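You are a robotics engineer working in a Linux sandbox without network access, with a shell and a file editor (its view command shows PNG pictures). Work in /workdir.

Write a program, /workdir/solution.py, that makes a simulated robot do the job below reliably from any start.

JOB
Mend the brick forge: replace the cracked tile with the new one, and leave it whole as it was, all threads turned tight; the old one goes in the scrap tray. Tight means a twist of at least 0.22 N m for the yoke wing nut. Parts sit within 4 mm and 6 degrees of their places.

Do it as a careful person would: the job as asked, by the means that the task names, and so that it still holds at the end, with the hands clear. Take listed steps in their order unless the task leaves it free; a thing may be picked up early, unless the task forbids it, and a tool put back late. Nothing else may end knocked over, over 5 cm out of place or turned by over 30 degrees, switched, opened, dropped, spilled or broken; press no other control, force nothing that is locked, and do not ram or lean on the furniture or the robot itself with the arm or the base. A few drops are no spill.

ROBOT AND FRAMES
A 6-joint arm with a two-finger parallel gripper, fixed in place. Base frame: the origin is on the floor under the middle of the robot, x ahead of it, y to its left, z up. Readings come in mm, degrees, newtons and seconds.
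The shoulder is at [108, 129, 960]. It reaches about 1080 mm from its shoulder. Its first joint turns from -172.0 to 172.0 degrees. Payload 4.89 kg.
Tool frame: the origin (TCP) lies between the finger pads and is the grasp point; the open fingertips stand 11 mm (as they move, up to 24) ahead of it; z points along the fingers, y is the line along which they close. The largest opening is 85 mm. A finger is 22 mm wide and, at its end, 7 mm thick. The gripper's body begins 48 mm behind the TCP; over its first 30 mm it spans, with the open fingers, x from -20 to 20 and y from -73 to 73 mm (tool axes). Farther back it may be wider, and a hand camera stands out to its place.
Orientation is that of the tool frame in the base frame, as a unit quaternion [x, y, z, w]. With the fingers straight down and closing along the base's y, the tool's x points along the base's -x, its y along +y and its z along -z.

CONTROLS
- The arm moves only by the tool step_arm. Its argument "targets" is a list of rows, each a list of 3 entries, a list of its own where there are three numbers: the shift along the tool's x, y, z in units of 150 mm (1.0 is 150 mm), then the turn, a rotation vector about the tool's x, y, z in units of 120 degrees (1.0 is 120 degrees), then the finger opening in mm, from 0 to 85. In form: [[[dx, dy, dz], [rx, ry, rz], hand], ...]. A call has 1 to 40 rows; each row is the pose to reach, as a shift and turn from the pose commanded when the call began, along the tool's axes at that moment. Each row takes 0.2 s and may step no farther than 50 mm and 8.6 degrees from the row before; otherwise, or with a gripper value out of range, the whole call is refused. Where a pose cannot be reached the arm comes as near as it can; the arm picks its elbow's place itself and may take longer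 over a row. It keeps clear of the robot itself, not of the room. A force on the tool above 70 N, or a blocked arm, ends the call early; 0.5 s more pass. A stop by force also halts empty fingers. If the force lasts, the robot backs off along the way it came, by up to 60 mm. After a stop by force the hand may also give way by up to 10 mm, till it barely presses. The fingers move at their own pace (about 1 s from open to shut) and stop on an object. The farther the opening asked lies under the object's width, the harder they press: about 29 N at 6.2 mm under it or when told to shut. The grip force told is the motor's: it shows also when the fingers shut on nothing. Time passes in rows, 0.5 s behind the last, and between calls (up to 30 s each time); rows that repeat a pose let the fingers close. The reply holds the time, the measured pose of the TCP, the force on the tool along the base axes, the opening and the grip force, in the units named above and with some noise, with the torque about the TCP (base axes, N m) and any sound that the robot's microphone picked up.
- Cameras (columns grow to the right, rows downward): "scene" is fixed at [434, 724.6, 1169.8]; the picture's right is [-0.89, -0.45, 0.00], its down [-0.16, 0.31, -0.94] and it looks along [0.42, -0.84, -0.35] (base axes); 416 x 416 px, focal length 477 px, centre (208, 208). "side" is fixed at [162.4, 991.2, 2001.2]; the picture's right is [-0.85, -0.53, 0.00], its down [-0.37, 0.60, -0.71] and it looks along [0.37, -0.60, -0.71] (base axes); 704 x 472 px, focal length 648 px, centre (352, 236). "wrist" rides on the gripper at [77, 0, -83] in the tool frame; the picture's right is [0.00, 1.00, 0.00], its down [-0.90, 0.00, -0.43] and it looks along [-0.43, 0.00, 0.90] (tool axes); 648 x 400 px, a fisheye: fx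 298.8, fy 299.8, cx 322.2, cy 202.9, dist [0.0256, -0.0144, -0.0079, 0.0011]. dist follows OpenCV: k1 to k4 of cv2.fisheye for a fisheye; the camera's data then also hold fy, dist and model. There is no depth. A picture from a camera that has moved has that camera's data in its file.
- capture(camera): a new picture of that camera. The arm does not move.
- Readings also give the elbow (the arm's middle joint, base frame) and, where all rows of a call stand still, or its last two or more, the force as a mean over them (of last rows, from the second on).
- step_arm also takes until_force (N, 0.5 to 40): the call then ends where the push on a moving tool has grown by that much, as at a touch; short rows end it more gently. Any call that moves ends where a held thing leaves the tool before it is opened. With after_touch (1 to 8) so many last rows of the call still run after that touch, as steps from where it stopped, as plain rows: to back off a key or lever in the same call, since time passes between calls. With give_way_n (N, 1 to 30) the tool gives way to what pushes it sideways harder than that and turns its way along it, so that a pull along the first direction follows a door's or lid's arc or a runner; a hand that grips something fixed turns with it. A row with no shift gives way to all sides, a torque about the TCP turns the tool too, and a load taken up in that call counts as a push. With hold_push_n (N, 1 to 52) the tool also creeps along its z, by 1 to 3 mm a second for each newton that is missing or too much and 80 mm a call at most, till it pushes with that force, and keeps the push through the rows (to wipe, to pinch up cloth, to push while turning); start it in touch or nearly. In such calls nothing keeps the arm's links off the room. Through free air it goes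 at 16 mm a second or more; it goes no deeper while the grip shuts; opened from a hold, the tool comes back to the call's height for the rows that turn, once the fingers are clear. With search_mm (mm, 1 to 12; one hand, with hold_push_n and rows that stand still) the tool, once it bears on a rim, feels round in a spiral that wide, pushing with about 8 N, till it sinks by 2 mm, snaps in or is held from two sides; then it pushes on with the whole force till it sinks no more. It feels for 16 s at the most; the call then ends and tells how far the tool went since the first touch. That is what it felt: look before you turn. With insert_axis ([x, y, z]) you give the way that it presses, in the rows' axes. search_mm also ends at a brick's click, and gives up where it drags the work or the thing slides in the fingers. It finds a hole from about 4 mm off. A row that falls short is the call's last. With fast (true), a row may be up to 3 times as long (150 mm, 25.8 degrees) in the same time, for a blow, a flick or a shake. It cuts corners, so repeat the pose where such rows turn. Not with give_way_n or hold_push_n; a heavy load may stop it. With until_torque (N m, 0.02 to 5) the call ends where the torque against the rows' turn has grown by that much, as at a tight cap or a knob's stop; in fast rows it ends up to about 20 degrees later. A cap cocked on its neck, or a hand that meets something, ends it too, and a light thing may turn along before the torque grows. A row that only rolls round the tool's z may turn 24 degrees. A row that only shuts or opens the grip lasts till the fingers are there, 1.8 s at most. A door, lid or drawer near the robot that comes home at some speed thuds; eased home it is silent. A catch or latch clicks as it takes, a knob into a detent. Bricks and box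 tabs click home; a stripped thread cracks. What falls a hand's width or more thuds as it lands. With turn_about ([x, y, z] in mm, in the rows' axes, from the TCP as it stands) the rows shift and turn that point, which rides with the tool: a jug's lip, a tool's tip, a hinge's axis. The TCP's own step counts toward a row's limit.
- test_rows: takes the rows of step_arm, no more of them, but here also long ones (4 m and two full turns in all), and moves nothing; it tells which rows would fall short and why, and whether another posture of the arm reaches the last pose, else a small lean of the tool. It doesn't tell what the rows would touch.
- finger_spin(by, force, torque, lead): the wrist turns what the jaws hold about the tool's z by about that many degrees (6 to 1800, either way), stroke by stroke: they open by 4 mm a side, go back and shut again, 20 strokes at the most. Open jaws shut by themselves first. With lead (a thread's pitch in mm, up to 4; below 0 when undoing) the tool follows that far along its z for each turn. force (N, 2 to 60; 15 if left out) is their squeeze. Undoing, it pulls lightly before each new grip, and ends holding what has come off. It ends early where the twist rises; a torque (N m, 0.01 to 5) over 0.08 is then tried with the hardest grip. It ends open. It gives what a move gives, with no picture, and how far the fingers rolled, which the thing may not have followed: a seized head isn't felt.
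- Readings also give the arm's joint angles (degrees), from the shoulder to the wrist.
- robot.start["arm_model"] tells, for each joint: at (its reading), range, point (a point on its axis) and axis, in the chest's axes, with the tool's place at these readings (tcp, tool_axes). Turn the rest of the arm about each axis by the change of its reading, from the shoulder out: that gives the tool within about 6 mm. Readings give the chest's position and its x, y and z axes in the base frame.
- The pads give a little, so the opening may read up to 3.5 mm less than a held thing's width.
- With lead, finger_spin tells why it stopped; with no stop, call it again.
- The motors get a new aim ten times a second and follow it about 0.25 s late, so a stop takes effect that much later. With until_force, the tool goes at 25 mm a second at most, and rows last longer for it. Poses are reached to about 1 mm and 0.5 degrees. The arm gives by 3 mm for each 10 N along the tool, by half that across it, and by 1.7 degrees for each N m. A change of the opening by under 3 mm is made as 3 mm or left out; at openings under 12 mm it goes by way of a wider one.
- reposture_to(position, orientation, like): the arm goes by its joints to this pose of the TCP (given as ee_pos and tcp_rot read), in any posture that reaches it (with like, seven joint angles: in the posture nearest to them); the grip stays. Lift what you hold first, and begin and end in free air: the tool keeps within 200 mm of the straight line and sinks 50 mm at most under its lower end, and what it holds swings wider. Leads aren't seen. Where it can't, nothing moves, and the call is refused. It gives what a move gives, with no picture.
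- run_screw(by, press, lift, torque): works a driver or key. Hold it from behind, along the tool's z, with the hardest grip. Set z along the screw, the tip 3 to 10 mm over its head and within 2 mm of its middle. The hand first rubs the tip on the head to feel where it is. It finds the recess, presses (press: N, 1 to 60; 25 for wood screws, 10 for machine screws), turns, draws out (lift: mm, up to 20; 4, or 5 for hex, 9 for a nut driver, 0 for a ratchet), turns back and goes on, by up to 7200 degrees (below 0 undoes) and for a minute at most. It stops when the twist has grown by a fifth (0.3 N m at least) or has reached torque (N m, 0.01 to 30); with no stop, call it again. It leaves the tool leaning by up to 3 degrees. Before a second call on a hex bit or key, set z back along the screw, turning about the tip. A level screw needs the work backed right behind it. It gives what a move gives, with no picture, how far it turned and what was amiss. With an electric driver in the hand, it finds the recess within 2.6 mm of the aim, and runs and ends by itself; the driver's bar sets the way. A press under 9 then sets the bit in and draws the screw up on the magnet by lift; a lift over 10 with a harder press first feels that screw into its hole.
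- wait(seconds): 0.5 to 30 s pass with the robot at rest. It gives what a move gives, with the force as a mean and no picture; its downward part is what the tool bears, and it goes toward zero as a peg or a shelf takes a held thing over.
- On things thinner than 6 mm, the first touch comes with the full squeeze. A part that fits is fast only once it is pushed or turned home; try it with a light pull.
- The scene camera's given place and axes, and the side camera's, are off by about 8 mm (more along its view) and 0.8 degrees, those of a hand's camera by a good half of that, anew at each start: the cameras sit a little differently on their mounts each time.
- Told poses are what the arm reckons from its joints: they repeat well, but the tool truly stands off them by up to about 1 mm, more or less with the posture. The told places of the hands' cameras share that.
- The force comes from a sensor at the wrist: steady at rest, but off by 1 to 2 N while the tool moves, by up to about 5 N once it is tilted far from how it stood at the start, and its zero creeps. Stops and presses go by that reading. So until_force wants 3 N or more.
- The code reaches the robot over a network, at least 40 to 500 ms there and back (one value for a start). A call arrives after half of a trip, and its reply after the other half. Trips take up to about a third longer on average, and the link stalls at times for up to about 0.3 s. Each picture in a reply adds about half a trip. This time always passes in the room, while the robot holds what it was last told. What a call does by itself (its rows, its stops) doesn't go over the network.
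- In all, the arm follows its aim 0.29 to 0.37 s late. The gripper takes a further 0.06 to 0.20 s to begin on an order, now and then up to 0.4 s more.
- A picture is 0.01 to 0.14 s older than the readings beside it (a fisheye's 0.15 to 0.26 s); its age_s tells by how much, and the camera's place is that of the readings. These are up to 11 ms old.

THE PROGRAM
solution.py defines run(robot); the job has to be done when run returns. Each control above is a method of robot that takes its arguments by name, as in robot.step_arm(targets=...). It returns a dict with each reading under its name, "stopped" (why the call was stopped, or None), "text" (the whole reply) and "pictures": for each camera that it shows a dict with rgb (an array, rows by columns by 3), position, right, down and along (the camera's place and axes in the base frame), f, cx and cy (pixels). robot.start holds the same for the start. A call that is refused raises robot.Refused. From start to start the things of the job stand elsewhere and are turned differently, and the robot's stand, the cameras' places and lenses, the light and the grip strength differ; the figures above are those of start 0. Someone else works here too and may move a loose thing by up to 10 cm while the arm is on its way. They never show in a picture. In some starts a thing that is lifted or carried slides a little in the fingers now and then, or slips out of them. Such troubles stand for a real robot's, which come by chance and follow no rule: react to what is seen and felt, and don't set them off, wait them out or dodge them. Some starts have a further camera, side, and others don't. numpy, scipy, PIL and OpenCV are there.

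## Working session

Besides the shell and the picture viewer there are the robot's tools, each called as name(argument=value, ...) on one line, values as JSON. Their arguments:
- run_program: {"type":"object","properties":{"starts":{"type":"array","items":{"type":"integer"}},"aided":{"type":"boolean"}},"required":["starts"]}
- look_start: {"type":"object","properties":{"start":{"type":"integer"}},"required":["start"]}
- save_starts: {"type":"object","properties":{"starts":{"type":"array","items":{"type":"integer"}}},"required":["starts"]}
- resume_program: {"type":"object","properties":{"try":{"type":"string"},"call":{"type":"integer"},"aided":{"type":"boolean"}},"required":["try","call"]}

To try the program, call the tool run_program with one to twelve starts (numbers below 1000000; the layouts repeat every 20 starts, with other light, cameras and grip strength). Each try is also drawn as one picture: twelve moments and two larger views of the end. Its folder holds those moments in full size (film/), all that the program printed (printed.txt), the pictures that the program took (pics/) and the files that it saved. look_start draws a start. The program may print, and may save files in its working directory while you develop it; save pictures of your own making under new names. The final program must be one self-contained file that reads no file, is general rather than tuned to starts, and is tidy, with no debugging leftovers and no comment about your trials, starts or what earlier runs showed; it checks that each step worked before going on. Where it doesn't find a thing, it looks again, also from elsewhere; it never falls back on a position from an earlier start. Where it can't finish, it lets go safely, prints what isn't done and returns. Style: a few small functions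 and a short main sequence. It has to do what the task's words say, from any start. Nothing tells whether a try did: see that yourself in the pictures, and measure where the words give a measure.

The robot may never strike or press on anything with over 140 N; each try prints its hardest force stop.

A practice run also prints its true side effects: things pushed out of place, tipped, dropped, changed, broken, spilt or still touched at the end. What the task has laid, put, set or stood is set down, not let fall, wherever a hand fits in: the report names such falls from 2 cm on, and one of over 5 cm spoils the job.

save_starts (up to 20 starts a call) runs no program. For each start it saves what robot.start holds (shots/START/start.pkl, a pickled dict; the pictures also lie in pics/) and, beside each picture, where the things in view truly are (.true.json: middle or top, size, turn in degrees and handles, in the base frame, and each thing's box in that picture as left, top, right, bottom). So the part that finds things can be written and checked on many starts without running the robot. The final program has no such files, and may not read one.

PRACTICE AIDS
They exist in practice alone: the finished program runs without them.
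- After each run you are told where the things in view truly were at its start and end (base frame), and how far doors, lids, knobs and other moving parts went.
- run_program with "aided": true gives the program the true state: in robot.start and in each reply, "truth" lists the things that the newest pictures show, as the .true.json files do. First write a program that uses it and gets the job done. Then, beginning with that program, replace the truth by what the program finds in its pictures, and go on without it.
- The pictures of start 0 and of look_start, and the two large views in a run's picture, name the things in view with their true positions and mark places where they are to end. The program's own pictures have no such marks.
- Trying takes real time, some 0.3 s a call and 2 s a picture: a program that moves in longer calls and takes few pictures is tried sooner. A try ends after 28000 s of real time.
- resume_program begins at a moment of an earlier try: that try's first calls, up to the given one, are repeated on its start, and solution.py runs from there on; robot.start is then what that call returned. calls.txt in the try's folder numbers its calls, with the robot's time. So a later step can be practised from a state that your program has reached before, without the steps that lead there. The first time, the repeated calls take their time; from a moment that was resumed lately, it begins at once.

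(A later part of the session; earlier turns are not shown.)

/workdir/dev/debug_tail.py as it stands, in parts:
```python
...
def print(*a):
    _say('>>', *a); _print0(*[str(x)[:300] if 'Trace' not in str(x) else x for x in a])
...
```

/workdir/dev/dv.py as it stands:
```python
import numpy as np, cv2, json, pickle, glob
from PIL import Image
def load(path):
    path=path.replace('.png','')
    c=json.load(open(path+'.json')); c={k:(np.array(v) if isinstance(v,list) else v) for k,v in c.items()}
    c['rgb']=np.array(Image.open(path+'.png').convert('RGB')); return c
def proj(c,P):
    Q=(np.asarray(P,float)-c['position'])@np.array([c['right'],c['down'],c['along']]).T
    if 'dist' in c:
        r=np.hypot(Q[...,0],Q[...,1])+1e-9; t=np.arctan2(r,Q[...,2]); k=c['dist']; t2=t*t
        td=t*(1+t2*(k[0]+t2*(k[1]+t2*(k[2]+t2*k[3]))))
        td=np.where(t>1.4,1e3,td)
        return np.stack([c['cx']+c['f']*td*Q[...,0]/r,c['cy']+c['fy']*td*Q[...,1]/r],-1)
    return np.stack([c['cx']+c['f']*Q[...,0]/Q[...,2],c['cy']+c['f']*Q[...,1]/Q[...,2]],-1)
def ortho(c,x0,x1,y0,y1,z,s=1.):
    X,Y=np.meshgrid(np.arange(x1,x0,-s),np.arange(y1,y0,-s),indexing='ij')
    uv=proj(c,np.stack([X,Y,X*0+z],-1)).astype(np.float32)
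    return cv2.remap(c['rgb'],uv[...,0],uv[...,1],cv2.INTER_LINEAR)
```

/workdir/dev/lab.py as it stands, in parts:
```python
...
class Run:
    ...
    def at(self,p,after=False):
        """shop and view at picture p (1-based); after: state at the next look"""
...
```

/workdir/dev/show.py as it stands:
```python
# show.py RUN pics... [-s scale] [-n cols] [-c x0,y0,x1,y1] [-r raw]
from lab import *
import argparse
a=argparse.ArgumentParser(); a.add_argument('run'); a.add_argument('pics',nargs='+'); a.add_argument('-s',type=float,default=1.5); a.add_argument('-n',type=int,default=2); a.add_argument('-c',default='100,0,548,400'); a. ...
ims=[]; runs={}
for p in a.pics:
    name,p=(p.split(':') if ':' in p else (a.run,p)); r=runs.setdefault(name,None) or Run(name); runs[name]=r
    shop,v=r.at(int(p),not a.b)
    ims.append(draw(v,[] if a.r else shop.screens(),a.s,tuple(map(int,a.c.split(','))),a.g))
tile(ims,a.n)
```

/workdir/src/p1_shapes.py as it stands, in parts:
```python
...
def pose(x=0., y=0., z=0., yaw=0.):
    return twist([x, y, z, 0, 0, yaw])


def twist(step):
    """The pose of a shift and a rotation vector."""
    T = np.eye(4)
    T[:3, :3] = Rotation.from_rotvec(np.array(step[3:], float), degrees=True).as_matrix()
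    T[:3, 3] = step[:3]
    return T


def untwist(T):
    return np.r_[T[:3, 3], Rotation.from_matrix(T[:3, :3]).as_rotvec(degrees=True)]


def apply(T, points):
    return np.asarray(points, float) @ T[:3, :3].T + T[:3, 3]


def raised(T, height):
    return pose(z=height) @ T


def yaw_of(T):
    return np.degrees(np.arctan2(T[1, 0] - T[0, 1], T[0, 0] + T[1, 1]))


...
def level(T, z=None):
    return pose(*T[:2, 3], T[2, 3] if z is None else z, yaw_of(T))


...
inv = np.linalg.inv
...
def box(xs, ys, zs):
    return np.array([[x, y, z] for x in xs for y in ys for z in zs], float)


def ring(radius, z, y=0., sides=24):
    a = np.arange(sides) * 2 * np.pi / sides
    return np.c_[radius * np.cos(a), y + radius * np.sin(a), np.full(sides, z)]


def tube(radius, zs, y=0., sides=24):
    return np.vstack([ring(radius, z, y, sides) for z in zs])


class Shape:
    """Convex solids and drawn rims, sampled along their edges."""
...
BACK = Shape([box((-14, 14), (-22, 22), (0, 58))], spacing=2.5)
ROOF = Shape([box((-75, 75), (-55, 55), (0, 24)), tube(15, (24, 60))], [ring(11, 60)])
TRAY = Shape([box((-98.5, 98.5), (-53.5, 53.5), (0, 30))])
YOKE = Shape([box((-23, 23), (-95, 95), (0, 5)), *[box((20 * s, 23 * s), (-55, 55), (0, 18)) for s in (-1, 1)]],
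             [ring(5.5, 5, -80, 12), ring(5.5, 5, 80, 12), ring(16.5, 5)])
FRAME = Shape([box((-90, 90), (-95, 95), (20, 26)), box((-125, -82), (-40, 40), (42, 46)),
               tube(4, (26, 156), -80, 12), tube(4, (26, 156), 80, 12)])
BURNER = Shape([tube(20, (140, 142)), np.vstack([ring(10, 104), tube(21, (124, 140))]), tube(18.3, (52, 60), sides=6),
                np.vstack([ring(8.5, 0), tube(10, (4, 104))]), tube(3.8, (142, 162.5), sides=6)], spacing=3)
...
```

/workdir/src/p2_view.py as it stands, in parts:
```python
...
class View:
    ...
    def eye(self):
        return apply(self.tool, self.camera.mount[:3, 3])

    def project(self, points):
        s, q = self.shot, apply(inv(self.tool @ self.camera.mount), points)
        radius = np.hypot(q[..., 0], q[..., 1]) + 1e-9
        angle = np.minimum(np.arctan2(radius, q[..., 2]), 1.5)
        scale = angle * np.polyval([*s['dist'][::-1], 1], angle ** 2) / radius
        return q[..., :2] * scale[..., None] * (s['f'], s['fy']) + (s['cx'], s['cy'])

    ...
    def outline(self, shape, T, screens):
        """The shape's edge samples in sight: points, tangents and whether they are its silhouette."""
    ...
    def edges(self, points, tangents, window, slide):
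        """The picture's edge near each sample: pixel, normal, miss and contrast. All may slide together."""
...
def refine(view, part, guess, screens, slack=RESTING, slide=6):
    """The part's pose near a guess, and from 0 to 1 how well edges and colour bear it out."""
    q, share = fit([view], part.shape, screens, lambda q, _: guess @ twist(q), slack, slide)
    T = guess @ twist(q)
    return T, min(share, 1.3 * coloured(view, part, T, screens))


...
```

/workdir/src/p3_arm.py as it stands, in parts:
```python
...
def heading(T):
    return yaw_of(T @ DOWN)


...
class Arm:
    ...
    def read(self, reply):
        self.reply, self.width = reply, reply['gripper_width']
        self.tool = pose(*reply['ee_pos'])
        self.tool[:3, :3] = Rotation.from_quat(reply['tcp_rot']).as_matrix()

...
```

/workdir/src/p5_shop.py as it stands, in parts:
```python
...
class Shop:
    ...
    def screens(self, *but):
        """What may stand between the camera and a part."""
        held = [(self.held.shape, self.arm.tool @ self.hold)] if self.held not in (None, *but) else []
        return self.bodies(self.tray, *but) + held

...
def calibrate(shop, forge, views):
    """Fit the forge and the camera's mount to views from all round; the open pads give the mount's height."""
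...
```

```bash
cd /workdir; cut -c1-200 runs/014_start3/trace.txt | sed -n '1,3p;18,200p'; echo; tail -12 runs/014_start4/trace.txt | cut -c1-200; echo; tail -8 runs/014_start0/trace.txt | cut -c1-160; echo;  cut -c1-200 runs/014_start7/trace.txt | sed -n '6,14p;26,34p'
```

```text
[27s c12 p6] survey forge [810.  -14.4 739.7] 13.6 mount [ 79.1  -1.9 -87.2] tile [760.  174.8] tray [ 810.  -284.2]
[43s c14 p7] see burner burner:0.76 burner:0.39 burner:0.39 burner:0.39 burner:0.76 burner:0.76 burner:0.76 frame:0.93 moved[-0.6 -0.5 -0.   2.3] seat[-1.  -0.1 -0.   2.3] frame[ 0.4 -0.3  0.  -0. ]
[59s c21 p8] hover burner [76. 78.] hold[-0.9 -0.3 -0.3 -0.3 -0.2  2.2]
[416s c174 p17]   lower 0.8 off[ 0.2  0.2  0.8 -0.2] F[-0.5 -0.1 -3. ]
[421s c178 p18] see yoke yoke:0.94 moved[-0.2 -0.1  0.1  0. ]
[425s c180 p19] see roof roof:0.92 frame:0.93 moved[-0.1 -0.   0.3  0. ] seat[ 0.3 -0.3  0.3 -0.1] frame[-0.4  0.3  0.   0.1]
[438s c187 p20] hover roof [95. 95.] hold[-0.1 -0.4 -0.5 -0.1  0.2 -0. ]
[443s c189 p21] see scrap tray NO tray:0.00 moved[ 0.  0. -0. -0.]
[446s c191 p22] see scrap tray tray:0.96 moved[ 0.8 -0.5  0.1  0.2]
[452s c193 p23] see new tile NO tile:0.00 moved[ 0.  0.  0. -0.]
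[455s c195 p24] see new tile tile:0.96 moved[ 0.3  0.1  0.  -0.1]
[458s c197 p25] see yoke NO yoke:0.00 moved[0. 0. 0. 0.]
[462s c199 p26] see yoke yoke:0.88 moved[-0.9 -0.3  0.  -0.1]
[465s c201 p27] see left wing nut NO nut:0.00 moved[ 0.  0. -0. -0.]
[469s c203 p28] see left wing nut NO nut:0.00 nut:0.53 nut:0.53 moved[ 0.  0. -0. -0.]
[474s c205 p29] see left wing nut NO nut:0.00 nut:0.36 nut:0.36 nut:0.35 nut:0.35 moved[ 0.  0. -0. -0.]
[478s c207 p30] see left wing nut NO nut:0.00 nut:0.38 nut:0.38 nut:0.39 nut:0.39 moved[ 0.  0. -0. -0.]
[482s c209 p31] see left wing nut NO nut:0.00 nut:0.40 nut:0.42 nut:0.40 nut:0.41 moved[ 0.  0. -0. -0.]
[489s c211 p32] see right wing nut NO nut:0.00 moved[-0.  0.  0. -0.]
[493s c213 p33] see right wing nut NO nut:0.00 moved[-0.  0.  0. -0.]
[498s c215 p34] see right wing nut nut:0.73 nut:0.75 nut:0.75 moved[-1.  -1.5 -0.   0.5]
[503s c217 p35] see burner NO burner:0.00 moved[0. 0. 0. 0.]
[507s c219 p36] see burner burner:0.94 moved[-0.6  0.9  0.   1.3]
[513s c221 p37] hover roof [97. 95.] hold[ 0.  -0.5  2.8 -0.3  0.2  0.1]
[524s c226 p37]   lower 1.5 off[ 0.3 -0.1  1.5 -0.1] F[-1.5 -0.5 -2.6]
[529s c230 p38] see roof roof:0.90 moved[-0.2  0.1  0.3  0.2]
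[532s c232 p39] see back brick brick:0.95 frame:0.85 moved[1.  0.6 0.1 0.4] seat[ 0.9 -0.6  0.1  0.8] frame[-0.1 -0.8  0.  -0.3]
[548s c239 p40] hover back brick [99. 99.] hold[-1.1 -0.4 -1.5 -0.1  1.  -0. ]
[559s c244 p40]   lower 1.7 off[-0.6  0.7  1.7 -0.2] F[-1.1 -1.2  0.3]
[564s c248 p41] see back brick brick:0.95 moved[-0.2 -0.5  0.1 -0.2]
[567s c250 p42] see right wall wall:1.00 frame:0.79 moved[0.4 1.4 0.2 0.3] seat[-0.2  0.9  0.2  0.1] frame[0.5 0.5 0.  0.2]
[582s c257 p43] hover right wall [91. 92.] hold[-1.1 -0.1  0.5 -0.   0.1 -0. ]
[590s c260 p43]   lower -0.5 off[-0.5  1.2 -0.6  0.3] F[-0.9 -1.  -2.8]
[596s c264 p44] see right wall wall:1.00 moved[-0.1  0.   0.1  0.1]
[599s c266 p45] see left wall wall:1.00 frame:0.87 moved[-0.2 -0.5  0.2  0. ] seat[-0.3 -0.5  0.2 -0. ] frame[ 0.1 -0.   0.   0. ]
[613s c273 p46] hover left wall [93. 89.] hold[-2.3 -0.4  1.6  0.1  0.7  0.2]
[622s c276 p46]   lower -1.0 off[ 0.8 -0.  -0.9 -0.1] F[-0.6 -0.8 -3.3]
[627s c280 p47] see left wall wall:1.00 moved[-1.4  1.   0.2  0.5]
[631s c282 p48] see cracked tile tile:0.82 tile:0.82 tile:0.82 tile:0.82 frame:0.88 moved[-0.5  0.5  0.   0. ] seat[-0.4  0.1  0.   0.1] frame[-0.1  0.4  0.  -0. ]
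[647s c289 p49] hover cracked tile [93. 93.] hold[ 0.1 -0.4  0.4  0.2 -0.9  0.4]
[655s c292 p49]   lower -0.3 off[ 0.2  0.3 -0.3  0.2] F[-0.3 -1.2 -1.6]
[660s c296 p50] see cracked tile tile:0.64 tile:0.62 tile:0.54 tile:0.62 tile:0.64 tile:0.59 tile:0.62 moved[-0.7  0.3  0.2  0.2]
[666s c298 p51] see new tile tile:1.00 moved[ 0.6 -0.5  0.1  0.1]
[680s c305 p52] hover new tile [86. 94.] hold[ 0.5 -0.2  4.5  0.3 -0.2 -0.1]
[680s c305 p52]   frame:0.88[ 0.4 -0.5  0.  -0. ]
[685s c308 p52]   lower 1.0 off[ 0.2  0.6  1.  -0. ] F[-0.2 -1.  -2.4]
[690s c312 p53] see new tile tile:0.99 frame:0.84 moved[-0.1  0.4  0.3  0.1] seat[0.2 0.7 0.3 0.1] frame[-0.1  0.4  0.  -0. ]
[694s c314 p54] see left wall wall:1.00 moved[-0.1  0.2  0.1  0. ]
[708s c321 p55] hover left wall [97. 98.] hold[-0.6 -0.3  0.8  0.1  0.8  0.5]
[708s c321 p55]   frame:0.92[ 0.3 -0.2  0.  -0.1]
[713s c324 p55]   lower -0.0 off[-0.1 -0.5 -0.  -0.2] F[-0.6 -1.7 -3.1]
[718s c328 p56] see left wall wall:1.00 frame:0.90 moved[-1.3  0.6  0.2  0.2] seat[-0.7  0.4  0.2 -0.1] frame[-0.6 -0.3  0.   0.1]
[722s c330 p57] see right wall wall:1.00 moved[-0.5 -0.   0.1  0.1]
[736s c337 p58] hover right wall [93. 93.] hold[-0.9 -0.3  0.4  0.2  0.9  0.3]
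[736s c337 p58]   frame:0.87[1.  0.5 0.  0.1]
[743s c342 p58]   lower 9.1 off[0.  0.3 9.1 0.2] F[-3.7 -0.9 -2.1]
[746s c345 p59] hover right wall [94. 94.] hold[-0.8 -0.4  0.8  0.1  0.3  0.4]
[746s c345 p59]   frame:0.83[-0.1  0.1  0.   0.1]
[754s c350 p59]   lower 8.5 off[-0.2 -0.4  8.5 -0.1] F[-0.7 -2.2 -2.4]
[757s c353 p60] hover right wall [100. 100.] hold[-0.7 -0.4  1.   0.1  0.   0.4]
[757s c353 p60]   frame:0.85[ 0.1  0.   0.  -0.1]
[764s c358 p60]   lower 8.0 off[-0.4  0.7  7.9  0. ] F[-1.4  0.7 -2.7]
[768s c361 p61] hover right wall [98. 99.] hold[-0.4 -0.5  1.  -0.1 -0.6  0.3]
[768s c361 p61]   frame:0.84[-0.1 -0.1  0.   0. ]
[778s c368 p61]   lower 3.7 off[ 1.  -0.3  3.7  0.1] F[-0.4 -0.6 -1.4]
[784s c372 p62] see right wall wall:0.64 wall:0.53 wall:0.52 wall:0.53 wall:0.66 wall:0.48 frame:0.84 moved[4.4 0.5 0.1 0.1] seat[7.4 0.8 0.1 0.5] frame[-0.6 -0.6  0.  -0.3]
[784s c372 p62] >> Trying again: the right wall does not sit in its place.
[788s c375 p63] see right wall NO wall:0.46 wall:0.51 wall:0.55 wall:0.51 wall:0.43 wall:0.53 moved[ 0. -0.  0. -0.] seat[7.4 0.8 0.1 0.5] frame[-0.  0.  0. -0.]
[792s c377 p64] see right wall wall:0.77 wall:0.76 wall:0.28 wall:0.77 wall:0.77 wall:0.77 frame:0.84 moved[-3.4  0.5  0.1  0.2] seat[4.  1.  0.2 0.6] frame[-0.1  0.3  0.   0.1]
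[796s c379 p65] see right wall NO wall:0.46 wall:0.52 wall:0.52 wall:0.49 wall:0.46 wall:0.57 moved[ 0.  0.  0. -0.] seat[4.  1.  0.2 0.6] frame[0. 0. 0. 0.]
[800s c381 p66] see right wall wall:0.59 wall:0.34 wall:0.67 wall:0.34 wall:0.61 wall:0.62 frame:0.88 moved[ -9.4 -12.7 -26.2  -2.6]
[804s c383 p67] see right wall NO wall:0.15 wall:0.45 wall:0.58 wall:0.33 wall:0.45 wall:0.58 wall:0.32 moved[-0. -0.  0.  0.]
[808s c385 p68] see right wall NO wall:0.29 wall:0.27 wall:0.39 wall:0.53 wall:0.29 wall:0.40 wall:0.53 moved[-0. -0.  0.  0.]
[812s c387 p69] see right wall NO wall:0.35 wall:0.56 wall:0.54 wall:0.40 wall:0.56 wall:0.56 wall:0.39 moved[-0. -0.  0.  0.]
[812s c387 p69] >> Stopped: the right wall was not found. Not done: install the right wall, install the back brick, install the roof, install the yoke, install the left wing nut, install the right win

[725s c319 p43]   lower 9.2 off[ 0.3  0.7  9.2 -0.3] F[-0.4  0.4 -2.9]
[729s c322 p44] hover right wall [94. 94.] hold[-0.8 -0.2  0.7 -0.1 -1.   0.3]
[729s c322 p44]   frame:0.85[ 0.3 -0.   0.   0. ]
[738s c327 p44]   lower 3.6 off[ 0.  -0.   3.7  0.1] F[ 0.1 -0.1 -0.9]
[743s c331 p45] see right wall NO wall:0.54 wall:0.53 wall:0.53 wall:0.46 wall:0.53 wall:0.51 moved[-0.  0.  0.  0.] seat[ 1.2 -0.   0.   0.1] frame[ 0.  0.  0. -0.]
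[748s c333 p46] see right wall wall:0.83 wall:0.49 wall:0.49 wall:0.55 wall:0.85 wall:0.86 frame:0.94 moved[ 0.5  0.4  0.1 -0.1] seat[3.9 0.3 0.1 0.2] frame[-2.   0.1  0.  -0.2]
[752s c335 p47] see right wall NO wall:0.53 wall:0.54 wall:0.54 wall:0.45 wall:0.58 wall:0.43 moved[0. 0. 0. 0.] seat[3.9 0.3 0.1 0.2] frame[-0.  0.  0. -0.]
[756s c337 p48] see right wall wall:0.61 wall:0.80 wall:0.80 wall:0.40 wall:0.65 wall:0.72 frame:0.89 moved[ -7.  -15.5 -26.1  -2.2]
[760s c339 p49] see right wall NO wall:0.12 wall:0.52 wall:0.52 wall:0.50 wall:0.52 wall:0.52 wall:0.50 moved[0. 0. 0. 0.]
[764s c341 p50] see right wall NO wall:0.27 wall:0.41 wall:0.29 wall:0.29 wall:0.41 wall:0.29 wall:0.32 moved[0. 0. 0. 0.]
[769s c343 p51] see right wall NO wall:0.51 wall:0.58 wall:0.49 wall:0.30 wall:0.58 wall:0.49 wall:0.31 moved[0. 0. 0. 0.]
[769s c343 p51] >> Stopped: the right wall was not found. Not done: install the right wall, install the back brick, install the roof, install the yoke, install the left wing nut, install the right win

[592s c268 p34] see cracked tile tile:0.62 tile:0.61 tile:0.50 tile:0.61 tile:0.62 tile:0.62 tile:0.56 moved[-1.9 -0.3  0.2 -0. ]
[596s c270 p35] see cracked tile NO tile:0.55 tile:0.44 tile:0.55 moved[0. 0. 0. 0.]
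[600s c272 p36] see cracked tile tile:0.64 tile:0.63 tile:0.63 tile:0.63 tile:0.64 tile:0.64 tile:0.64 moved[ 0.4 -0.2  0.1  0.1]
[604s c274 p37] see cracked tile NO tile:0.58 tile:0.46 tile:0.42 tile:0.58 tile:0.55 moved[ 0.  0.  0. -0.]
[607s c276 p38] see cracked tile NO tile:0.53 tile:0.53 tile:0.53 tile:0.50 tile:0.53 moved[ 0.  0.  0. -0.]
[611s c278 p39] see cracked tile tile:0.68 tile:0.68 tile:0.68 tile:0.65 tile:0.68 tile:0.68 tile:0.67 moved[ 0.2  0.5  0.1 -0. ]
[616s c280 p40] see cracked tile NO tile:0.60 tile:0.42 tile:0.44 tile:0.60 tile:0.55 moved[ 0.  0.  0. -0.]
[616s c280 p40] >> Stopped: the cracked tile was not found. Not done: scrap the cracked tile, install the new tile, install the left wall, install the right wal

[86s c32 p10] see right wing nut nut:0.79 nut:0.79 nut:0.24 nut:0.28 frame:0.91 moved[-0.2  0.3  0.   0.6] seat[0.4 1.  0.  0.7] frame[ 0.8  0.7  0.  -0.2]
[228s c87 p10] unscrewed, w 16.8
[234s c89 p10] !! stopped in row 13: the held thing left the tool; the commanded pose is now the measured one | time: 233.8 ee_pos: [520.9, 213.2, 939.4] tcp_rot: [0.001, 1.0, -0.003, 0.004] contact_f
[235s c90 p10] >> Trying again: the right wing nut is not in the fingers.
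[239s c93 p11] see right wing nut nut:0.00 nut:0.77 moved[ 37.7  26.4  -0.  -47.1]
[244s c95 p12] see right wing nut nut:0.85 moved[ 0.8 -0.2 -0.   0.4]
[257s c102 p13] hover right wing nut [35. 19. 32. 46. 29. 37.] hold[ 0.3  0.  -0.5  0.  -0.2  0. ]
[266s c105 p13]   lower 0.2 off[ 0.1 -0.2  0.2 -0. ] F[-0.1  0.5 -0.2]
[272s c109 p14] see right wing nut nut:0.38 nut:0.80 nut:0.33 nut:0.30 nut:0.82 nut:0.35 nut:0.36 moved[-0.2  0.3  0.  -9.4]
[501s c201 p22]   lower 23.0 off[ 0.2  0.  23.   0. ] F[ 0.1 -0.2 -2.5]
[506s c204 p23] see scrap tray NO tray:0.00 moved[ 0.  0. -0.  0.]
[510s c206 p24] see scrap tray tray:0.73 tray:0.77 tray:0.77 moved[ 0.3  1.2  0.  -0.3]
[517s c208 p25] see new tile NO tile:0.00 moved[ 0. -0.  0. -0.]
[520s c210 p26] see new tile NO tile:0.00 moved[ 0. -0.  0. -0.]
[524s c212 p27] see new tile tile:1.00 moved[-0.1 -1.1  0.1 -0.2]
[528s c214 p28] see yoke NO yoke:0.00 moved[ 0.  0. -0.  0.]
[532s c216 p29] see yoke NO yoke:0.00 moved[ 0.  0. -0.  0.]
[536s c218 p30] see yoke yoke:0.72 moved[ 0.3 -0.9 -0.  -0.1]
```

```bash
cd /workdir/dev; python3 show.py 014_start3 55 58 62 64 -n 2 -s 2.2 -c 110,0,538,380 -g 1.8; cp /tmp/a.png /tmp/b.png;  python3 show.py 014_start3 51 52 53 50 -n 2 -s 2.2 -c 110,0,538,380 -g 2.2; cut -c1-200 ../runs/014_start7/trace.txt | tail -32 | grep -v "see \(scrap\|new\|yoke\|.*nut\|burner\)"
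```

```text
[595s c244 p43] hover roof [57. 84.] hold[-0.5  0.2  5.7 -0.2  0.5 -1.2]
[604s c247 p43]   lower 1.3 off[0.3 0.8 1.3 0.1] F[-0.9 -0.3 -3.4]
[610s c251 p44] see roof roof:0.89 moved[-0.6 -0.5  0.4  0.1]
[617s c253 p45] see back brick NO brick:0.51 brick:0.57 brick:0.57 brick:0.21 brick:0.49 brick:0.34 brick:0.28 moved[ 0.  0.  0. -0.] seat[-0. -0.  0. -0.] frame[ 0.  0.  0. -0.]
[622s c255 p46] see back brick NO brick:0.57 brick:0.51 brick:0.38 brick:0.32 brick:0.56 brick:0.37 brick:0.29 moved[ 0.  0.  0. -0.] seat[-0. -0.  0. -0.] frame[ 0.  0.  0. -0.]
[627s c257 p47] see back brick brick:0.69 brick:0.33 brick:0.84 brick:0.58 brick:0.69 brick:0.56 brick:0.54 frame:0.88 moved[-0.3  0.3  0.  -2.6] seat[ 0.   0.1  0.  -2.6] frame[ 0.3 -0.2  0.  -0. ]
[632s c259 p48] see back brick NO brick:0.60 brick:0.64 brick:0.64 brick:0.22 brick:0.47 brick:0.23 brick:0.26 moved[-0.  0.  0. -0.] seat[ 0.   0.1  0.  -2.6] frame[-0.  0.  0.  0.]
[637s c261 p49] see back brick brick:0.32 brick:0.25 brick:0.41 brick:0.64 brick:0.50 brick:0.27 brick:0.48 frame:0.23 moved[-1.1 14.8  0.  10.1] seat[ 0.   0.1  0.  -2.6] frame[  1.4 -25.5   0.   10.
[642s c263 p50] see back brick brick:0.30 brick:0.28 brick:0.69 brick:0.77 brick:0.82 brick:0.30 brick:0.30 frame:0.17 moved[ -5.5 -62.4 -46.   82.8]
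[653s c267 p50] !! stopped in row 1: the held thing left the tool; the commanded pose is now the measured one | time: 653.1 ee_pos: [803.6, 32.9, 866.4] tcp_rot: [0.093, 0.996, 0.0, -0.001] contact_fo
[653s c267 p50] >> Trying again: the fingers met something on their way to the back brick.
[657s c270 p51] see back brick brick:0.71 brick:0.77 brick:0.00 brick:0.77 brick:0.00 moved[ 4.4 -3.7  0.  -0.3]
[665s c274 p51] !! stopped in row 1: the held thing left the tool; the commanded pose is now the measured one | time: 665.1 ee_pos: [799.0, 29.2, 865.5] tcp_rot: [0.094, 0.996, -0.001, 0.001] contact_
[665s c274 p51] >> Trying again: the fingers met something on their way to the back brick.
[669s c277 p52] see back brick brick:0.57 brick:0.00 brick:0.77 brick:0.00 brick:0.77 moved[-1.4 20.5  0.  -0.4]
[673s c279 p53] see back brick brick:0.77 brick:0.00 brick:0.77 brick:0.00 brick:0.00 brick:0.77 brick:0.00 moved[ 0.5 -6.9  0.   0.7]
[681s c283 p53] !! stopped in row 1: the held thing left the tool; the commanded pose is now the measured one | time: 681.3 ee_pos: [812.3, 27.4, 865.2] tcp_rot: [0.094, 0.996, 0.003, 0.0] contact_for
[681s c283 p53] >> Trying again: the fingers met something on their way to the back brick.
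[685s c286 p54] see back brick brick:0.77 brick:0.00 brick:0.00 brick:0.74 brick:0.00 brick:0.00 brick:0.77 moved[ 1.6  2.7  0.  -0.4]
[693s c290 p54] !! stopped in row 1: the held thing left the tool; the commanded pose is now the measured one | time: 693.3 ee_pos: [815.0, 25.8, 864.7] tcp_rot: [0.095, 0.995, -0.001, -0.001] contact
[693s c290 p54] >> Trying again: the fingers met something on their way to the back brick.
[697s c293 p55] see back brick brick:0.72 brick:0.00 brick:0.72 brick:0.00 brick:0.00 brick:0.72 brick:0.00 moved[-1.9 -1.5  0.   0.1]
[706s c297 p55] !! stopped in row 1: the held thing left the tool; the commanded pose is now the measured one | time: 705.5 ee_pos: [814.2, 27.3, 864.9] tcp_rot: [0.095, 0.995, 0.001, 0.0] contact_for
[706s c297 p55] >> Trying again: the fingers met something on their way to the back brick.
[706s c297 p55] >> Stopped: the back brick could not be moved. Not done: park the back brick, park the right wall, park the left wall, scrap the cracked tile, install the new tile, install the left wa
```

View /tmp/b.png

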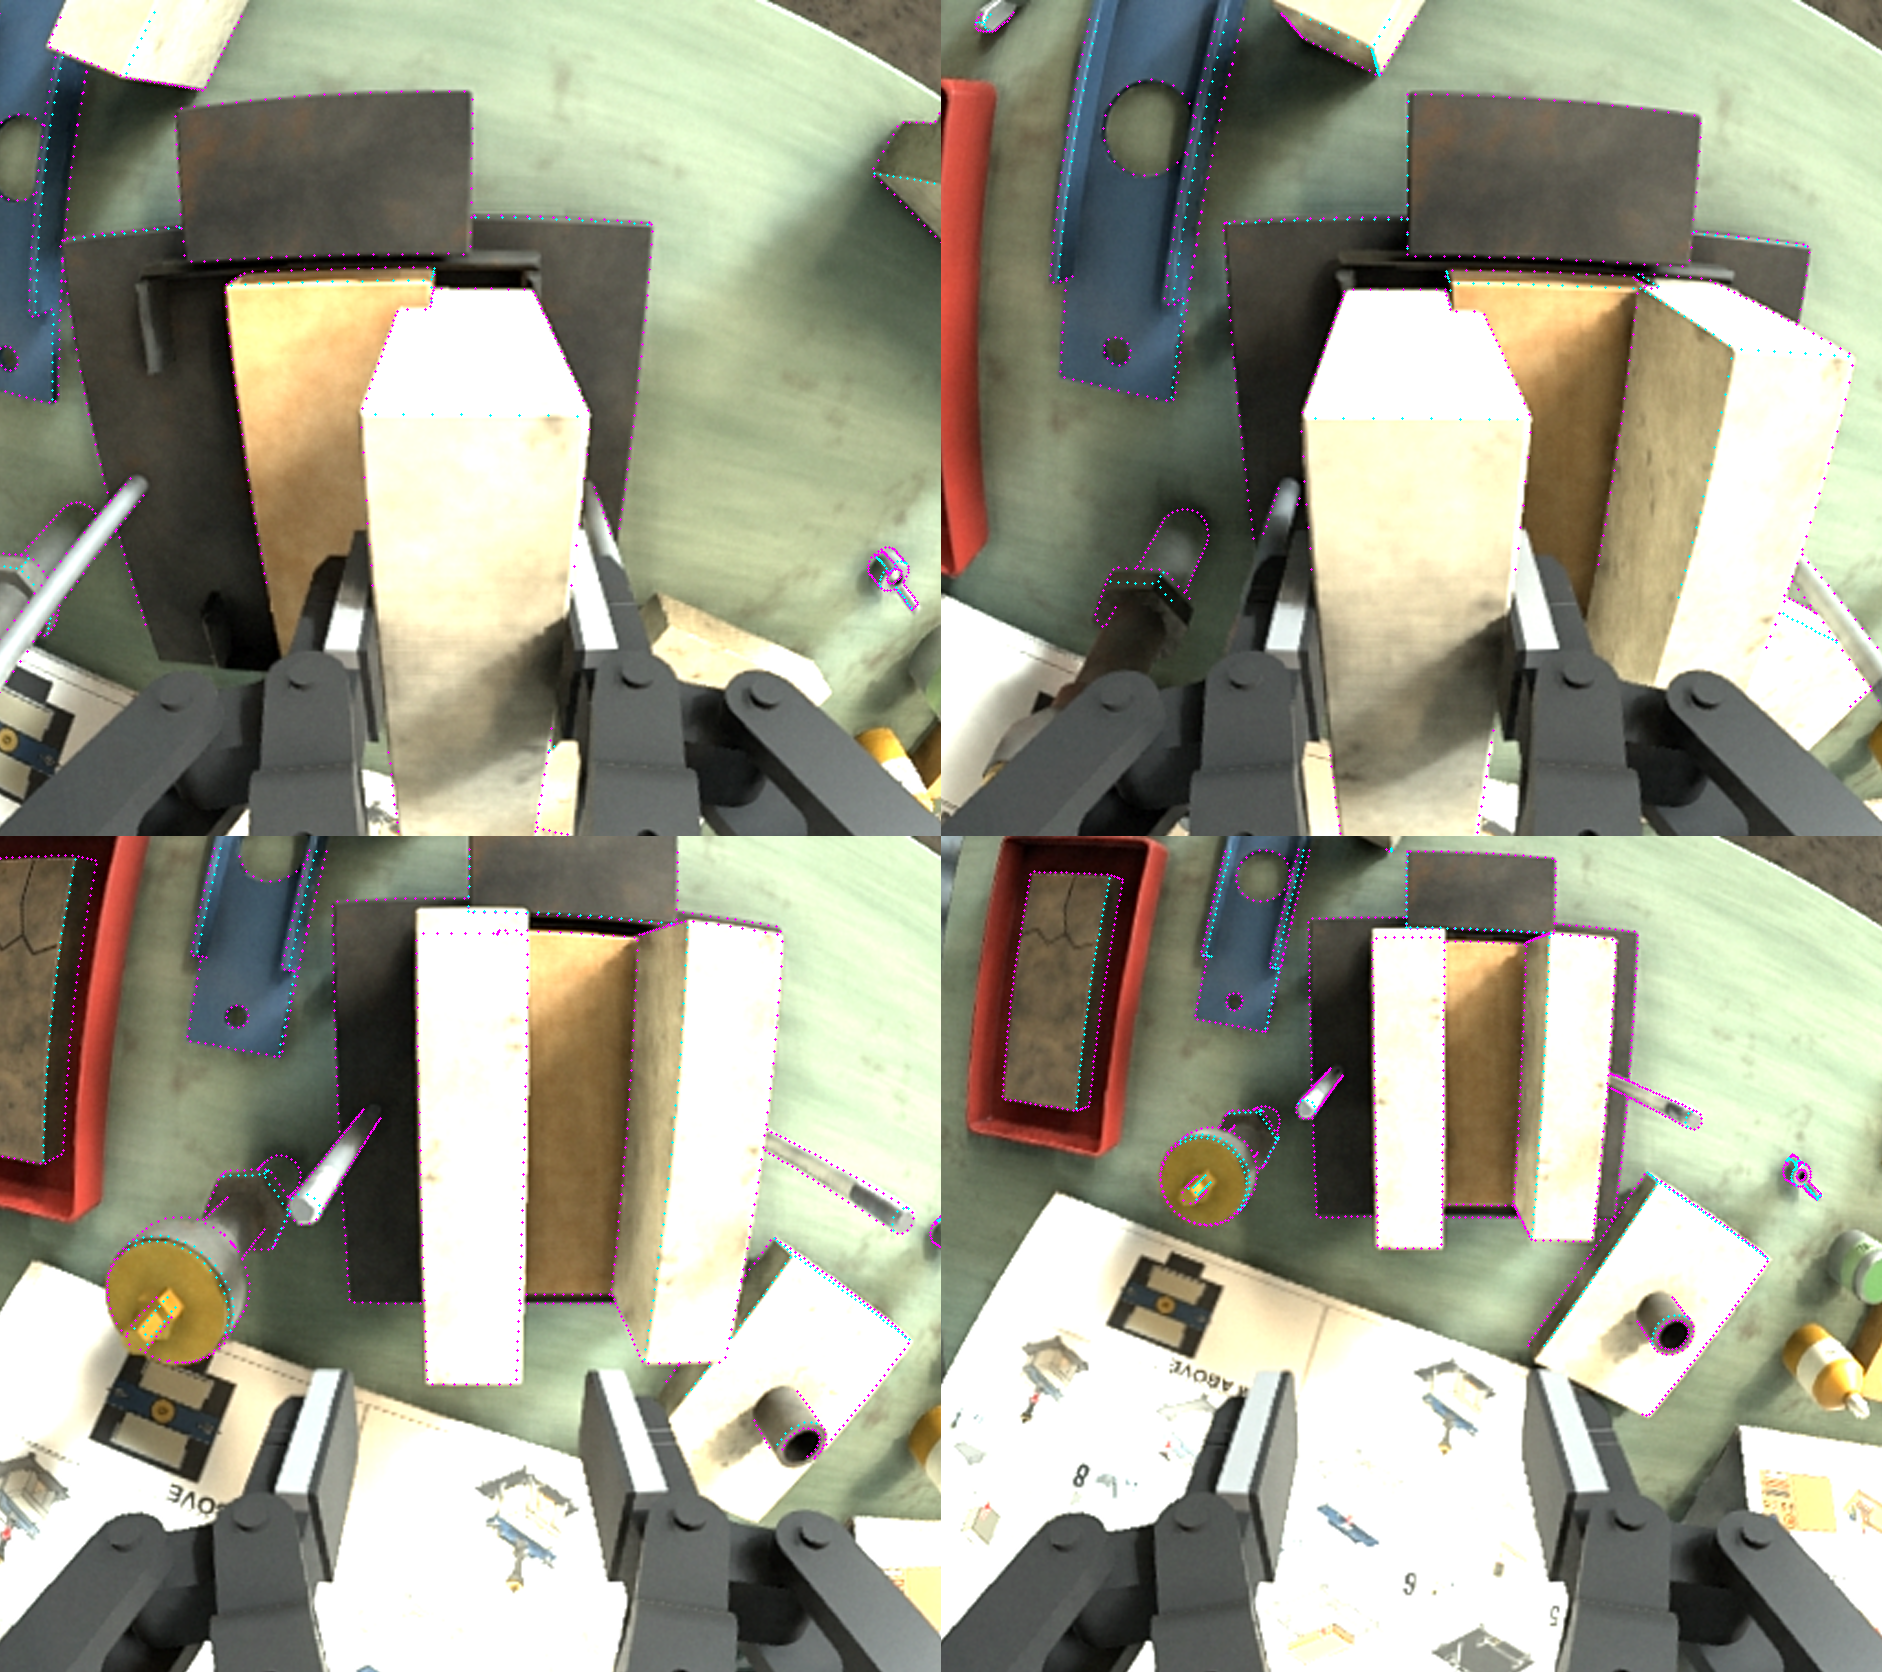

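```bash
cd /workdir/dev; cat > t17.py <<'EOF'
from lab import *
for name in sys.argv[1:]:
    r=Run(name); F=r.L['looks'][6]['poses']['frame'][0]
    tr={t['name']:t for t in r.L['looks'][1]['truth']}['roof brick']; print(name,F[:3,3],yaw_of(F),tr['centre'],tr['yaw'])
    for p,n,g,T,s in r.L['fits']:
        if n=='frame':
            l=r.L['looks'][p-1]; eye=apply(inv(F)@l['tool'],l['mount'][:3,3])
            print(p,f"{s:.2f}",untwist(inv(F)@T)[[0,1,2,5]],'eye',eye.round(),round(heading(l['tool'])-yaw_of(F)),l['held'] or '')
EOF
python3 t17.py 014_start4 014_start3 | cut -c1-110
```

```text
014_start4 [815.45  30.87 739.11] -0.18388927222308732 [815.0, 31.0, 876.0] -90.0
7 0.98 [-0.41  0.23 -0.07  0.02] eye [-50.  10. 470.] 0 
10 1.00 [-0.2   0.72 -0.15  0.14] eye [  9. -30. 352.] -90 
13 0.98 [-0.22  0.23 -0.11 -0.14] eye [  9. 132. 350.] -89 
16 0.90 [ 0.09  0.45 -0.15 -0.08] eye [ 10.  51. 342.] -90 
19 0.96 [-0.33  0.11 -0.12  0.07] eye [-51.  12. 360.] 0 
22 0.85 [-0.68  0.15 -0.13 -0.11] eye [ 69.  49. 299.] -90 
25 0.95 [-0.51  0.04 -0.14  0.  ] eye [-51. -29. 301.] 0 
28 0.93 [-0.06  0.37 -0.15 -0.11] eye [-52.  49. 300.] 0 
31 0.91 [-0.21 -0.16 -0.11  0.07] eye [-50.  11. 240.] 0 
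35 0.88 [ 0.3  -0.07  0.03 -0.04] eye [-75.  10. 168.] 0 new tile
36 0.85 [ 0.05  0.12 -0.08 -0.05] eye [-50.  11. 240.] 0 
38 0.85 [ 0.54 -0.06 -0.15 -0.2 ] eye [-104.   50.  219.] 0 left wall
39 0.93 [-0.28  0.41 -0.19 -0.06] eye [-50.  49. 301.] 0 
41 0.87 [0.93 0.44 0.06 0.31] eye [-105.  -30.  219.] 0 right wall
42 0.88 [1.   0.42 0.07 0.24] eye [-106.  -30.  217.] 0 right wall
43 0.86 [1.04 0.51 0.08 0.21] eye [-105.  -30.  219.] 0 right wall
44 0.85 [1.36 0.47 0.   0.25] eye [-103.  -31.  220.] 1 right wall
46 0.94 [-0.66  0.57 -0.07  0.01] eye [-45. -30. 411.] 1 
48 0.89 [ 0.07 -0.03 -0.04 -0.16] eye [-46.  81. 390.] 1 
014_start3 [810.02 -14.41 739.69] 13.610940184870268 [810.0, -15.0, 876.0] -76.0
7 0.93 [ 0.44 -0.34 -0.07 -0.  ] eye [-55.  -3. 473.] 0 
10 0.92 [ 0.29 -0.2  -0.17 -0.17] eye [ -2. -26. 354.] -90 
13 0.84 [ 0.46 -1.05 -0.09  0.3 ] eye [ -1. 135. 354.] -90 
16 0.89 [-0.12 -0.46 -0.17  0.07] eye [ -2.  53. 345.] -90 
19 0.93 [-0.55 -0.2  -0.08  0.2 ] eye [-54.  -2. 364.] 0 
39 0.85 [-0.69 -1.01 -0.15 -0.14] eye [ 57.  55. 301.] -90 
42 0.79 [-0.2  -0.52 -0.13  0.1 ] eye [-55. -42. 302.] 0 
45 0.87 [-0.07 -0.53 -0.15  0.12] eye [-56.  37. 303.] 0 
48 0.88 [-0.13 -0.09 -0.11  0.09] eye [-54.  -3. 244.] 0 
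52 0.88 [ 0.28 -0.62  0.05  0.06] eye [-78.  -2. 172.] 0 new tile
53 0.84 [ 0.17 -0.25 -0.18  0.05] eye [-54.  -2. 243.] 0 
55 0.92 [ 0.46 -0.42 -0.21 -0.  ] eye [-108.   37.  221.] 0 left wall
56 0.90 [-0.16 -0.7  -0.17  0.1 ] eye [-54.  38. 303.] 0 
58 0.87 [ 0.88 -0.19  0.01  0.24] eye [-108.  -42.  222.] 0 right wall
59 0.83 [ 0.75 -0.06  0.04  0.36] eye [-110.  -42.  220.] 1 right wall
60 0.85 [ 0.84 -0.03  0.08  0.26] eye [-108.  -44.  222.] 1 right wall
61 0.84 [ 0.74 -0.09  0.04  0.27] eye [-108.  -43.  223.] 1 right wall
62 0.84 [ 0.16 -0.71 -0.11 -0.01] eye [-49. -43. 304.] 0 
64 0.84 [ 0.09 -0.46 -0.09  0.07] eye [-44. -42. 414.] 0 
66 0.88 [-0.45 -0.19 -0.16  0.34] eye [-23.  65. 394.] 1 
```

```bash
cd /workdir/dev; cat > ba.py <<'EOF'
from lab import *
import lab
from scipy.optimize import least_squares
D0=dict(bx0=-90,bx1=90,by=95,bz0=20,bz1=26,lx0=-125,lx1=-82,ly=40,lz0=42,lz1=46,ry=80,rz=156,rr=4,
        rfx=75,rfy=55,rfz0=106,rfz1=130,sr=15,sz=166,yx=23,yy=95,yz=135,fy=55,fz=148)
def boxes(d):
    f=[(d['bx0'],-d['by'],d['bz0'],d['bx1'],d['by'],d['bz1']),(d['lx0'],-d['ly'],d['lz0'],d['lx1'],d['ly'],d['lz1'])]
    f+=[(-d['rr'],s*d['ry']-d['rr'],d['bz1'],d['rr'],s*d['ry']+d['rr'],d['rz']) for s in (-1,1)]
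    f+=[(-d['rfx'],-d['rfy'],d['rfz0'],d['rfx'],d['rfy'],d['rfz1']),(-d['sr'],-d['sr'],d['rfz1'],d['sr'],d['sr'],d['sz'])]
    f+=[(-d['yx'],-d['yy'],d['rfz1'],d['yx'],d['yy'],d['yz']),(-d['yx'],-d['fy'],d['rfz1'],3-d['yx'],d['fy'],d['fz']),(d['yx']-3,-d['fy'],d['rfz1'],d['yx'],d['fy'],d['fz'])]
    return np.array(f,float)
def solids(d):
    out=[]
    for i,b in enumerate(boxes(d)):
        u=tube(1,(-1,1),0,12 if i<4 else 24) if i in (2,3,5) else box((-1,1),(-1,1),(-1,1))
        out.append(b[:3]+(u+1)/2*(b[3:]-b[:3]))
    return out
runs=[Run(n) for n in sys.argv[1:]]
data=[]
for k,r in enumerate(runs):
    ps=sorted({p for p,n,g,T,s in r.L['fits'] if n=='frame' and s>.7}|set(range(1,7)))
    for p in ps:
        shop,v=r.at(p); 
        if p<=6: shop,_=r.at(7)
        st=r.L['looks'][max(p,7)-1]['poses']; full=p<=13 and shop.yoke.seated
        data.append((k,p,v,shop.screens(shop.frame,*([shop.roof,shop.yoke] if full else [])),full))
names=list(D0); d=dict(D0)
X=[np.zeros(10) for r in runs]; F0=[r.L['looks'][6]['poses']['frame'][0] for r in runs]; M0=[r.L['looks'][-1]['mount'] for r in runs]
def mount(k,x):
    m=twist([0,0,0,*x[3:6]])@M0[k]; m[:3,3]=M0[k][:3,3]+x[:3]; return m
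for it in range(3):
    S={True:Shape(solids(d)),False:Shape(solids(d)[:4])}; B=boxes(d); ms=[]
    for k,p,v,sc,full in data:
        T=F0[k]@pose(*X[k][6:]); v.camera.mount=mount(k,X[k])
        pts,tg,sil=v.outline(S[full],T,sc); px,nr,miss,con=v.edges(apply(T,pts),tg@T[:3,:3].T,1.2,0)
        Bk=B[:9 if full else 4]; ins=((pts[:,None]>=Bk[:,:3]-1e-6)&(pts[:,None]<=Bk[:,3:]+1e-6)).all(2); si=ins.shape[1]-1-ins[:,::-1].argmax(1)
        u=(pts-B[si,:3])/(B[si,3:]-B[si,:3]); w=np.minimum(con/1.5,1)*(con>.6)/np.hypot(1,2*miss)
        ms.append((k,v,si,u,px,nr*w[:,None]))
    def res(z):
        dd=dict(zip(names,z[:len(names)])); Bz=boxes(dd); xs=z[len(names):].reshape(-1,10); out=[(z[:len(names)]-list(D0.values()))/2*np.array([30 if n in('ry','bz1','rfz1') else 1 for n in names])]
        for k,v,si,u,px,pull in ms:
            v.camera.mount=mount(k,xs[k]); P=Bz[si,:3]+u*(Bz[si,3:]-Bz[si,:3])
            out.append(((v.project(apply(F0[k]@pose(*xs[k][6:]),P))-px)*pull).sum(1))
        out+=[x[[2]]*30 for x in xs]
        return np.concatenate(out)
    z=np.r_[[d[n] for n in names],np.concatenate(X)]; r0=res(z)
    J=np.array([(res(z+e*1e-3)-r0)/1e-3 for e in np.eye(len(z))]).T; z=z-np.linalg.lstsq(J,r0,rcond=None)[0]
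    d=dict(zip(names,z)); X=list(z[len(names):].reshape(-1,10))
    print(it,r0.std().round(3),res(z).std().round(3))
print({n:round(float(d[n]),1) for n in names})
for k,x in enumerate(X): print(x, F0[k][2,3]+x[8])
EOF
python3 ba.py 014_start4 014_start3 014_start0 014_start7
```

```text
0 0.329 0.3
1 0.311 0.301
2 0.304 0.3
{'bx0': -89.2, 'bx1': 89.6, 'by': 94.7, 'bz0': 21.3, 'bz1': 25.8, 'lx0': -124.4, 'lx1': -81.3, 'ly': 40.0, 'lz0': 42.6, 'lz1': 44.7, 'ry': 80.0, 'rz': 155.4, 'rr': 4.0, 'rfx': 75.1, 'rfy': 55.2, 'rfz0': 105.5, 'rfz1': 130.2, 'sr': 15.4, 'sz': 166.6, 'yx': 22.7, 'yy': 95.0, 'yz': 135.0, 'fy': 54.8, 'fz': 148.0}
[ 0.57  0.22 -0.    0.03 -0.13 -0.02 -0.33  0.21  0.77  0.03] 739.8852940988744
[ 0.58  0.42 -0.    0.06 -0.12  0.06 -0.34 -0.26  0.65  0.03] 740.3429725881504
[ 1.5  -0.54  0.   -0.08 -0.27 -0.01 -0.2  -0.05  0.82 -0.05] 739.963411281991
[ 0.74 -0.29 -0.   -0.01 -0.17 -0.04 -0.11  0.03  0.59  0.04] 739.5695812561517
```

```bash
cd /workdir; python3 - <<'EOF'
s=open('src/p1_shapes.py').read()
a=s.index('FRAME = Shape'); b=s.index('BURNER = Shape')
s=s[:a]+'''FRAME = Shape([box((-89.4, 89.4), (-94.7, 94.7), (21.3, 25.8)), box((-124.4, -81.3), (-40, 40), (42.5, 44.7)),
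               tube(4, (25.8, 155.4), -80, 12), tube(4, (25.8, 155.4), 80, 12)])
'''+s[b:]
s=s.replace("ROOF = Shape([box((-75, 75), (-55, 55), (0, 24)), tube(15, (24, 60))], [ring(11, 60)])","ROOF = Shape([box((-75, 75), (-55, 55), (0, 24)), tube(15.3, (24, 60.4))], [ring(11, 60.4)])")
s=s.replace("YOKE = Shape([box((-23, 23), (-95, 95), (0, 5)), *[box((20 * s, 23 * s), (-55, 55), (0, 18)) for s in (-1, 1)]],","YOKE = Shape([box((-22.8, 22.8), (-95, 95), (0, 5)), *[box((20 * s, 22.8 * s), (-55, 55), (0, 18)) for s in (-1, 1)]],")
open('src/p1_shapes.py','w').write(s)
EOF
cd dev; cat > t18.py <<'EOF'
from lab import *
for name in sys.argv[1:]:
    r=Run(name); shop,_=r.at(7); cam=shop.arm.camera; old=cam.mount.copy(); F0=shop.frame.pose
    views=[r.at(p)[1] for p in range(1,7)]
    for v in views: v.camera=cam
    cam.mount=r.L['looks'][0]['mount']
    F=calibrate(shop,level(F0,730)@pose(3,-3),views); m=cam.mount
    print(name,'dmount',m[:3,3]-old[:3,3],untwist(m@inv(old))[3:],'F',F[:3,3],untwist(inv(F0)@F)[[0,1,2,5]])
    out=[]
    for p,n,g,T,s in r.L['fits']:
        if n=='frame' and s>.7:
            sh,v=r.at(p); v.camera=cam; l=r.L['looks'][p-1]
            for q in sh.parts:
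                if q.seated: q.pose=raised(q.pose,F[2,3]-F0[2,3])
            T,s=refine(v,sh.frame,F,sh.screens(sh.frame)); out.append([p,s,*untwist(inv(F)@T)[[0,1,5]],l['held'] is not None])
    o=np.array(out); print(' score',o[:,1].min(),'free mean',o[o[:,5]==0,2:5].mean(0),'sd',o[o[:,5]==0,2:5].std(0),'held x',o[o[:,5]==1,2],'y',o[o[:,5]==1,3])
EOF
python3 t18.py 014_start4 014_start3 014_start0 014_start7 2>&1 | grep -v Warn
```

```text
014_start4 dmount [0.82 0.07 0.12] [ 0.   -0.17  0.02] F [815.31  30.88 739.79] [-0.14  0.01  0.68  0.  ]
 score 0.7676767676767676 free mean [-0.32  0.3  -0.04] sd [0.19 0.21 0.09] held x [-0.12 -0.11  0.22  0.29  0.32  0.67] y [-0.01  0.14  0.3   0.28  0.35  0.3 ]
014_start3 dmount [0.91 0.03 0.18] [ 0.01 -0.18  0.02] F [809.84 -14.5  740.42] [-0.2  -0.05  0.73 -0.02]
 score 0.8018741011619568 free mean [-0.08 -0.45  0.07] sd [0.26 0.29 0.08] held x [-0.4  -0.17  0.19  0.07  0.16  0.05] y [-0.61 -0.29 -0.33 -0.24 -0.2  -0.25]
014_start0 dmount [ 0.96 -0.3   0.36] [-0.05 -0.19 -0.01] F [822.68  46.22 739.76] [-0.17  0.03  0.61  0.01]
 score 0.803921568627451 free mean [ 0.27 -0.14 -0.07] sd [0.24 0.25 0.08] held x [] y []
014_start7 dmount [1.   0.29 0.09] [ 0.05 -0.19  0.02] F [737.1   -2.66 739.77] [-0.23 -0.08  0.79  0.  ]
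 score 0.835820895522388 free mean [ 0.3   0.32 -0.04] sd [0.34 0.34 0.07] held x [] y []
```

```bash
cd /workdir/dev; python3 show.py 014_start7 014_start0:33 014_start3:20 13 22 44 45 -n 3 -s 1.7 -c 110,0,538,400 -g 1.5 -b; grep -n "p2[12]\]" ../runs/014_start7/trace.txt | cut -c1-200
```

```text
24:[475s c189 p21] see roof roof:0.66 roof:0.66 roof:0.68 roof:0.66 frame:0.84 moved[-0.5  0.5  0.3  0. ] seat[ 0.5 -0.2  0.3  0.1] frame[-1.   0.7  0.  -0.1]
25:[490s c196 p22] hover roof [92. 93.] hold[-0.5 -0.1  2.2 -0.3  0.4 -0.4]
26:[501s c201 p22]   lower 23.0 off[ 0.2  0.  23.   0. ] F[ 0.1 -0.2 -2.5]
```

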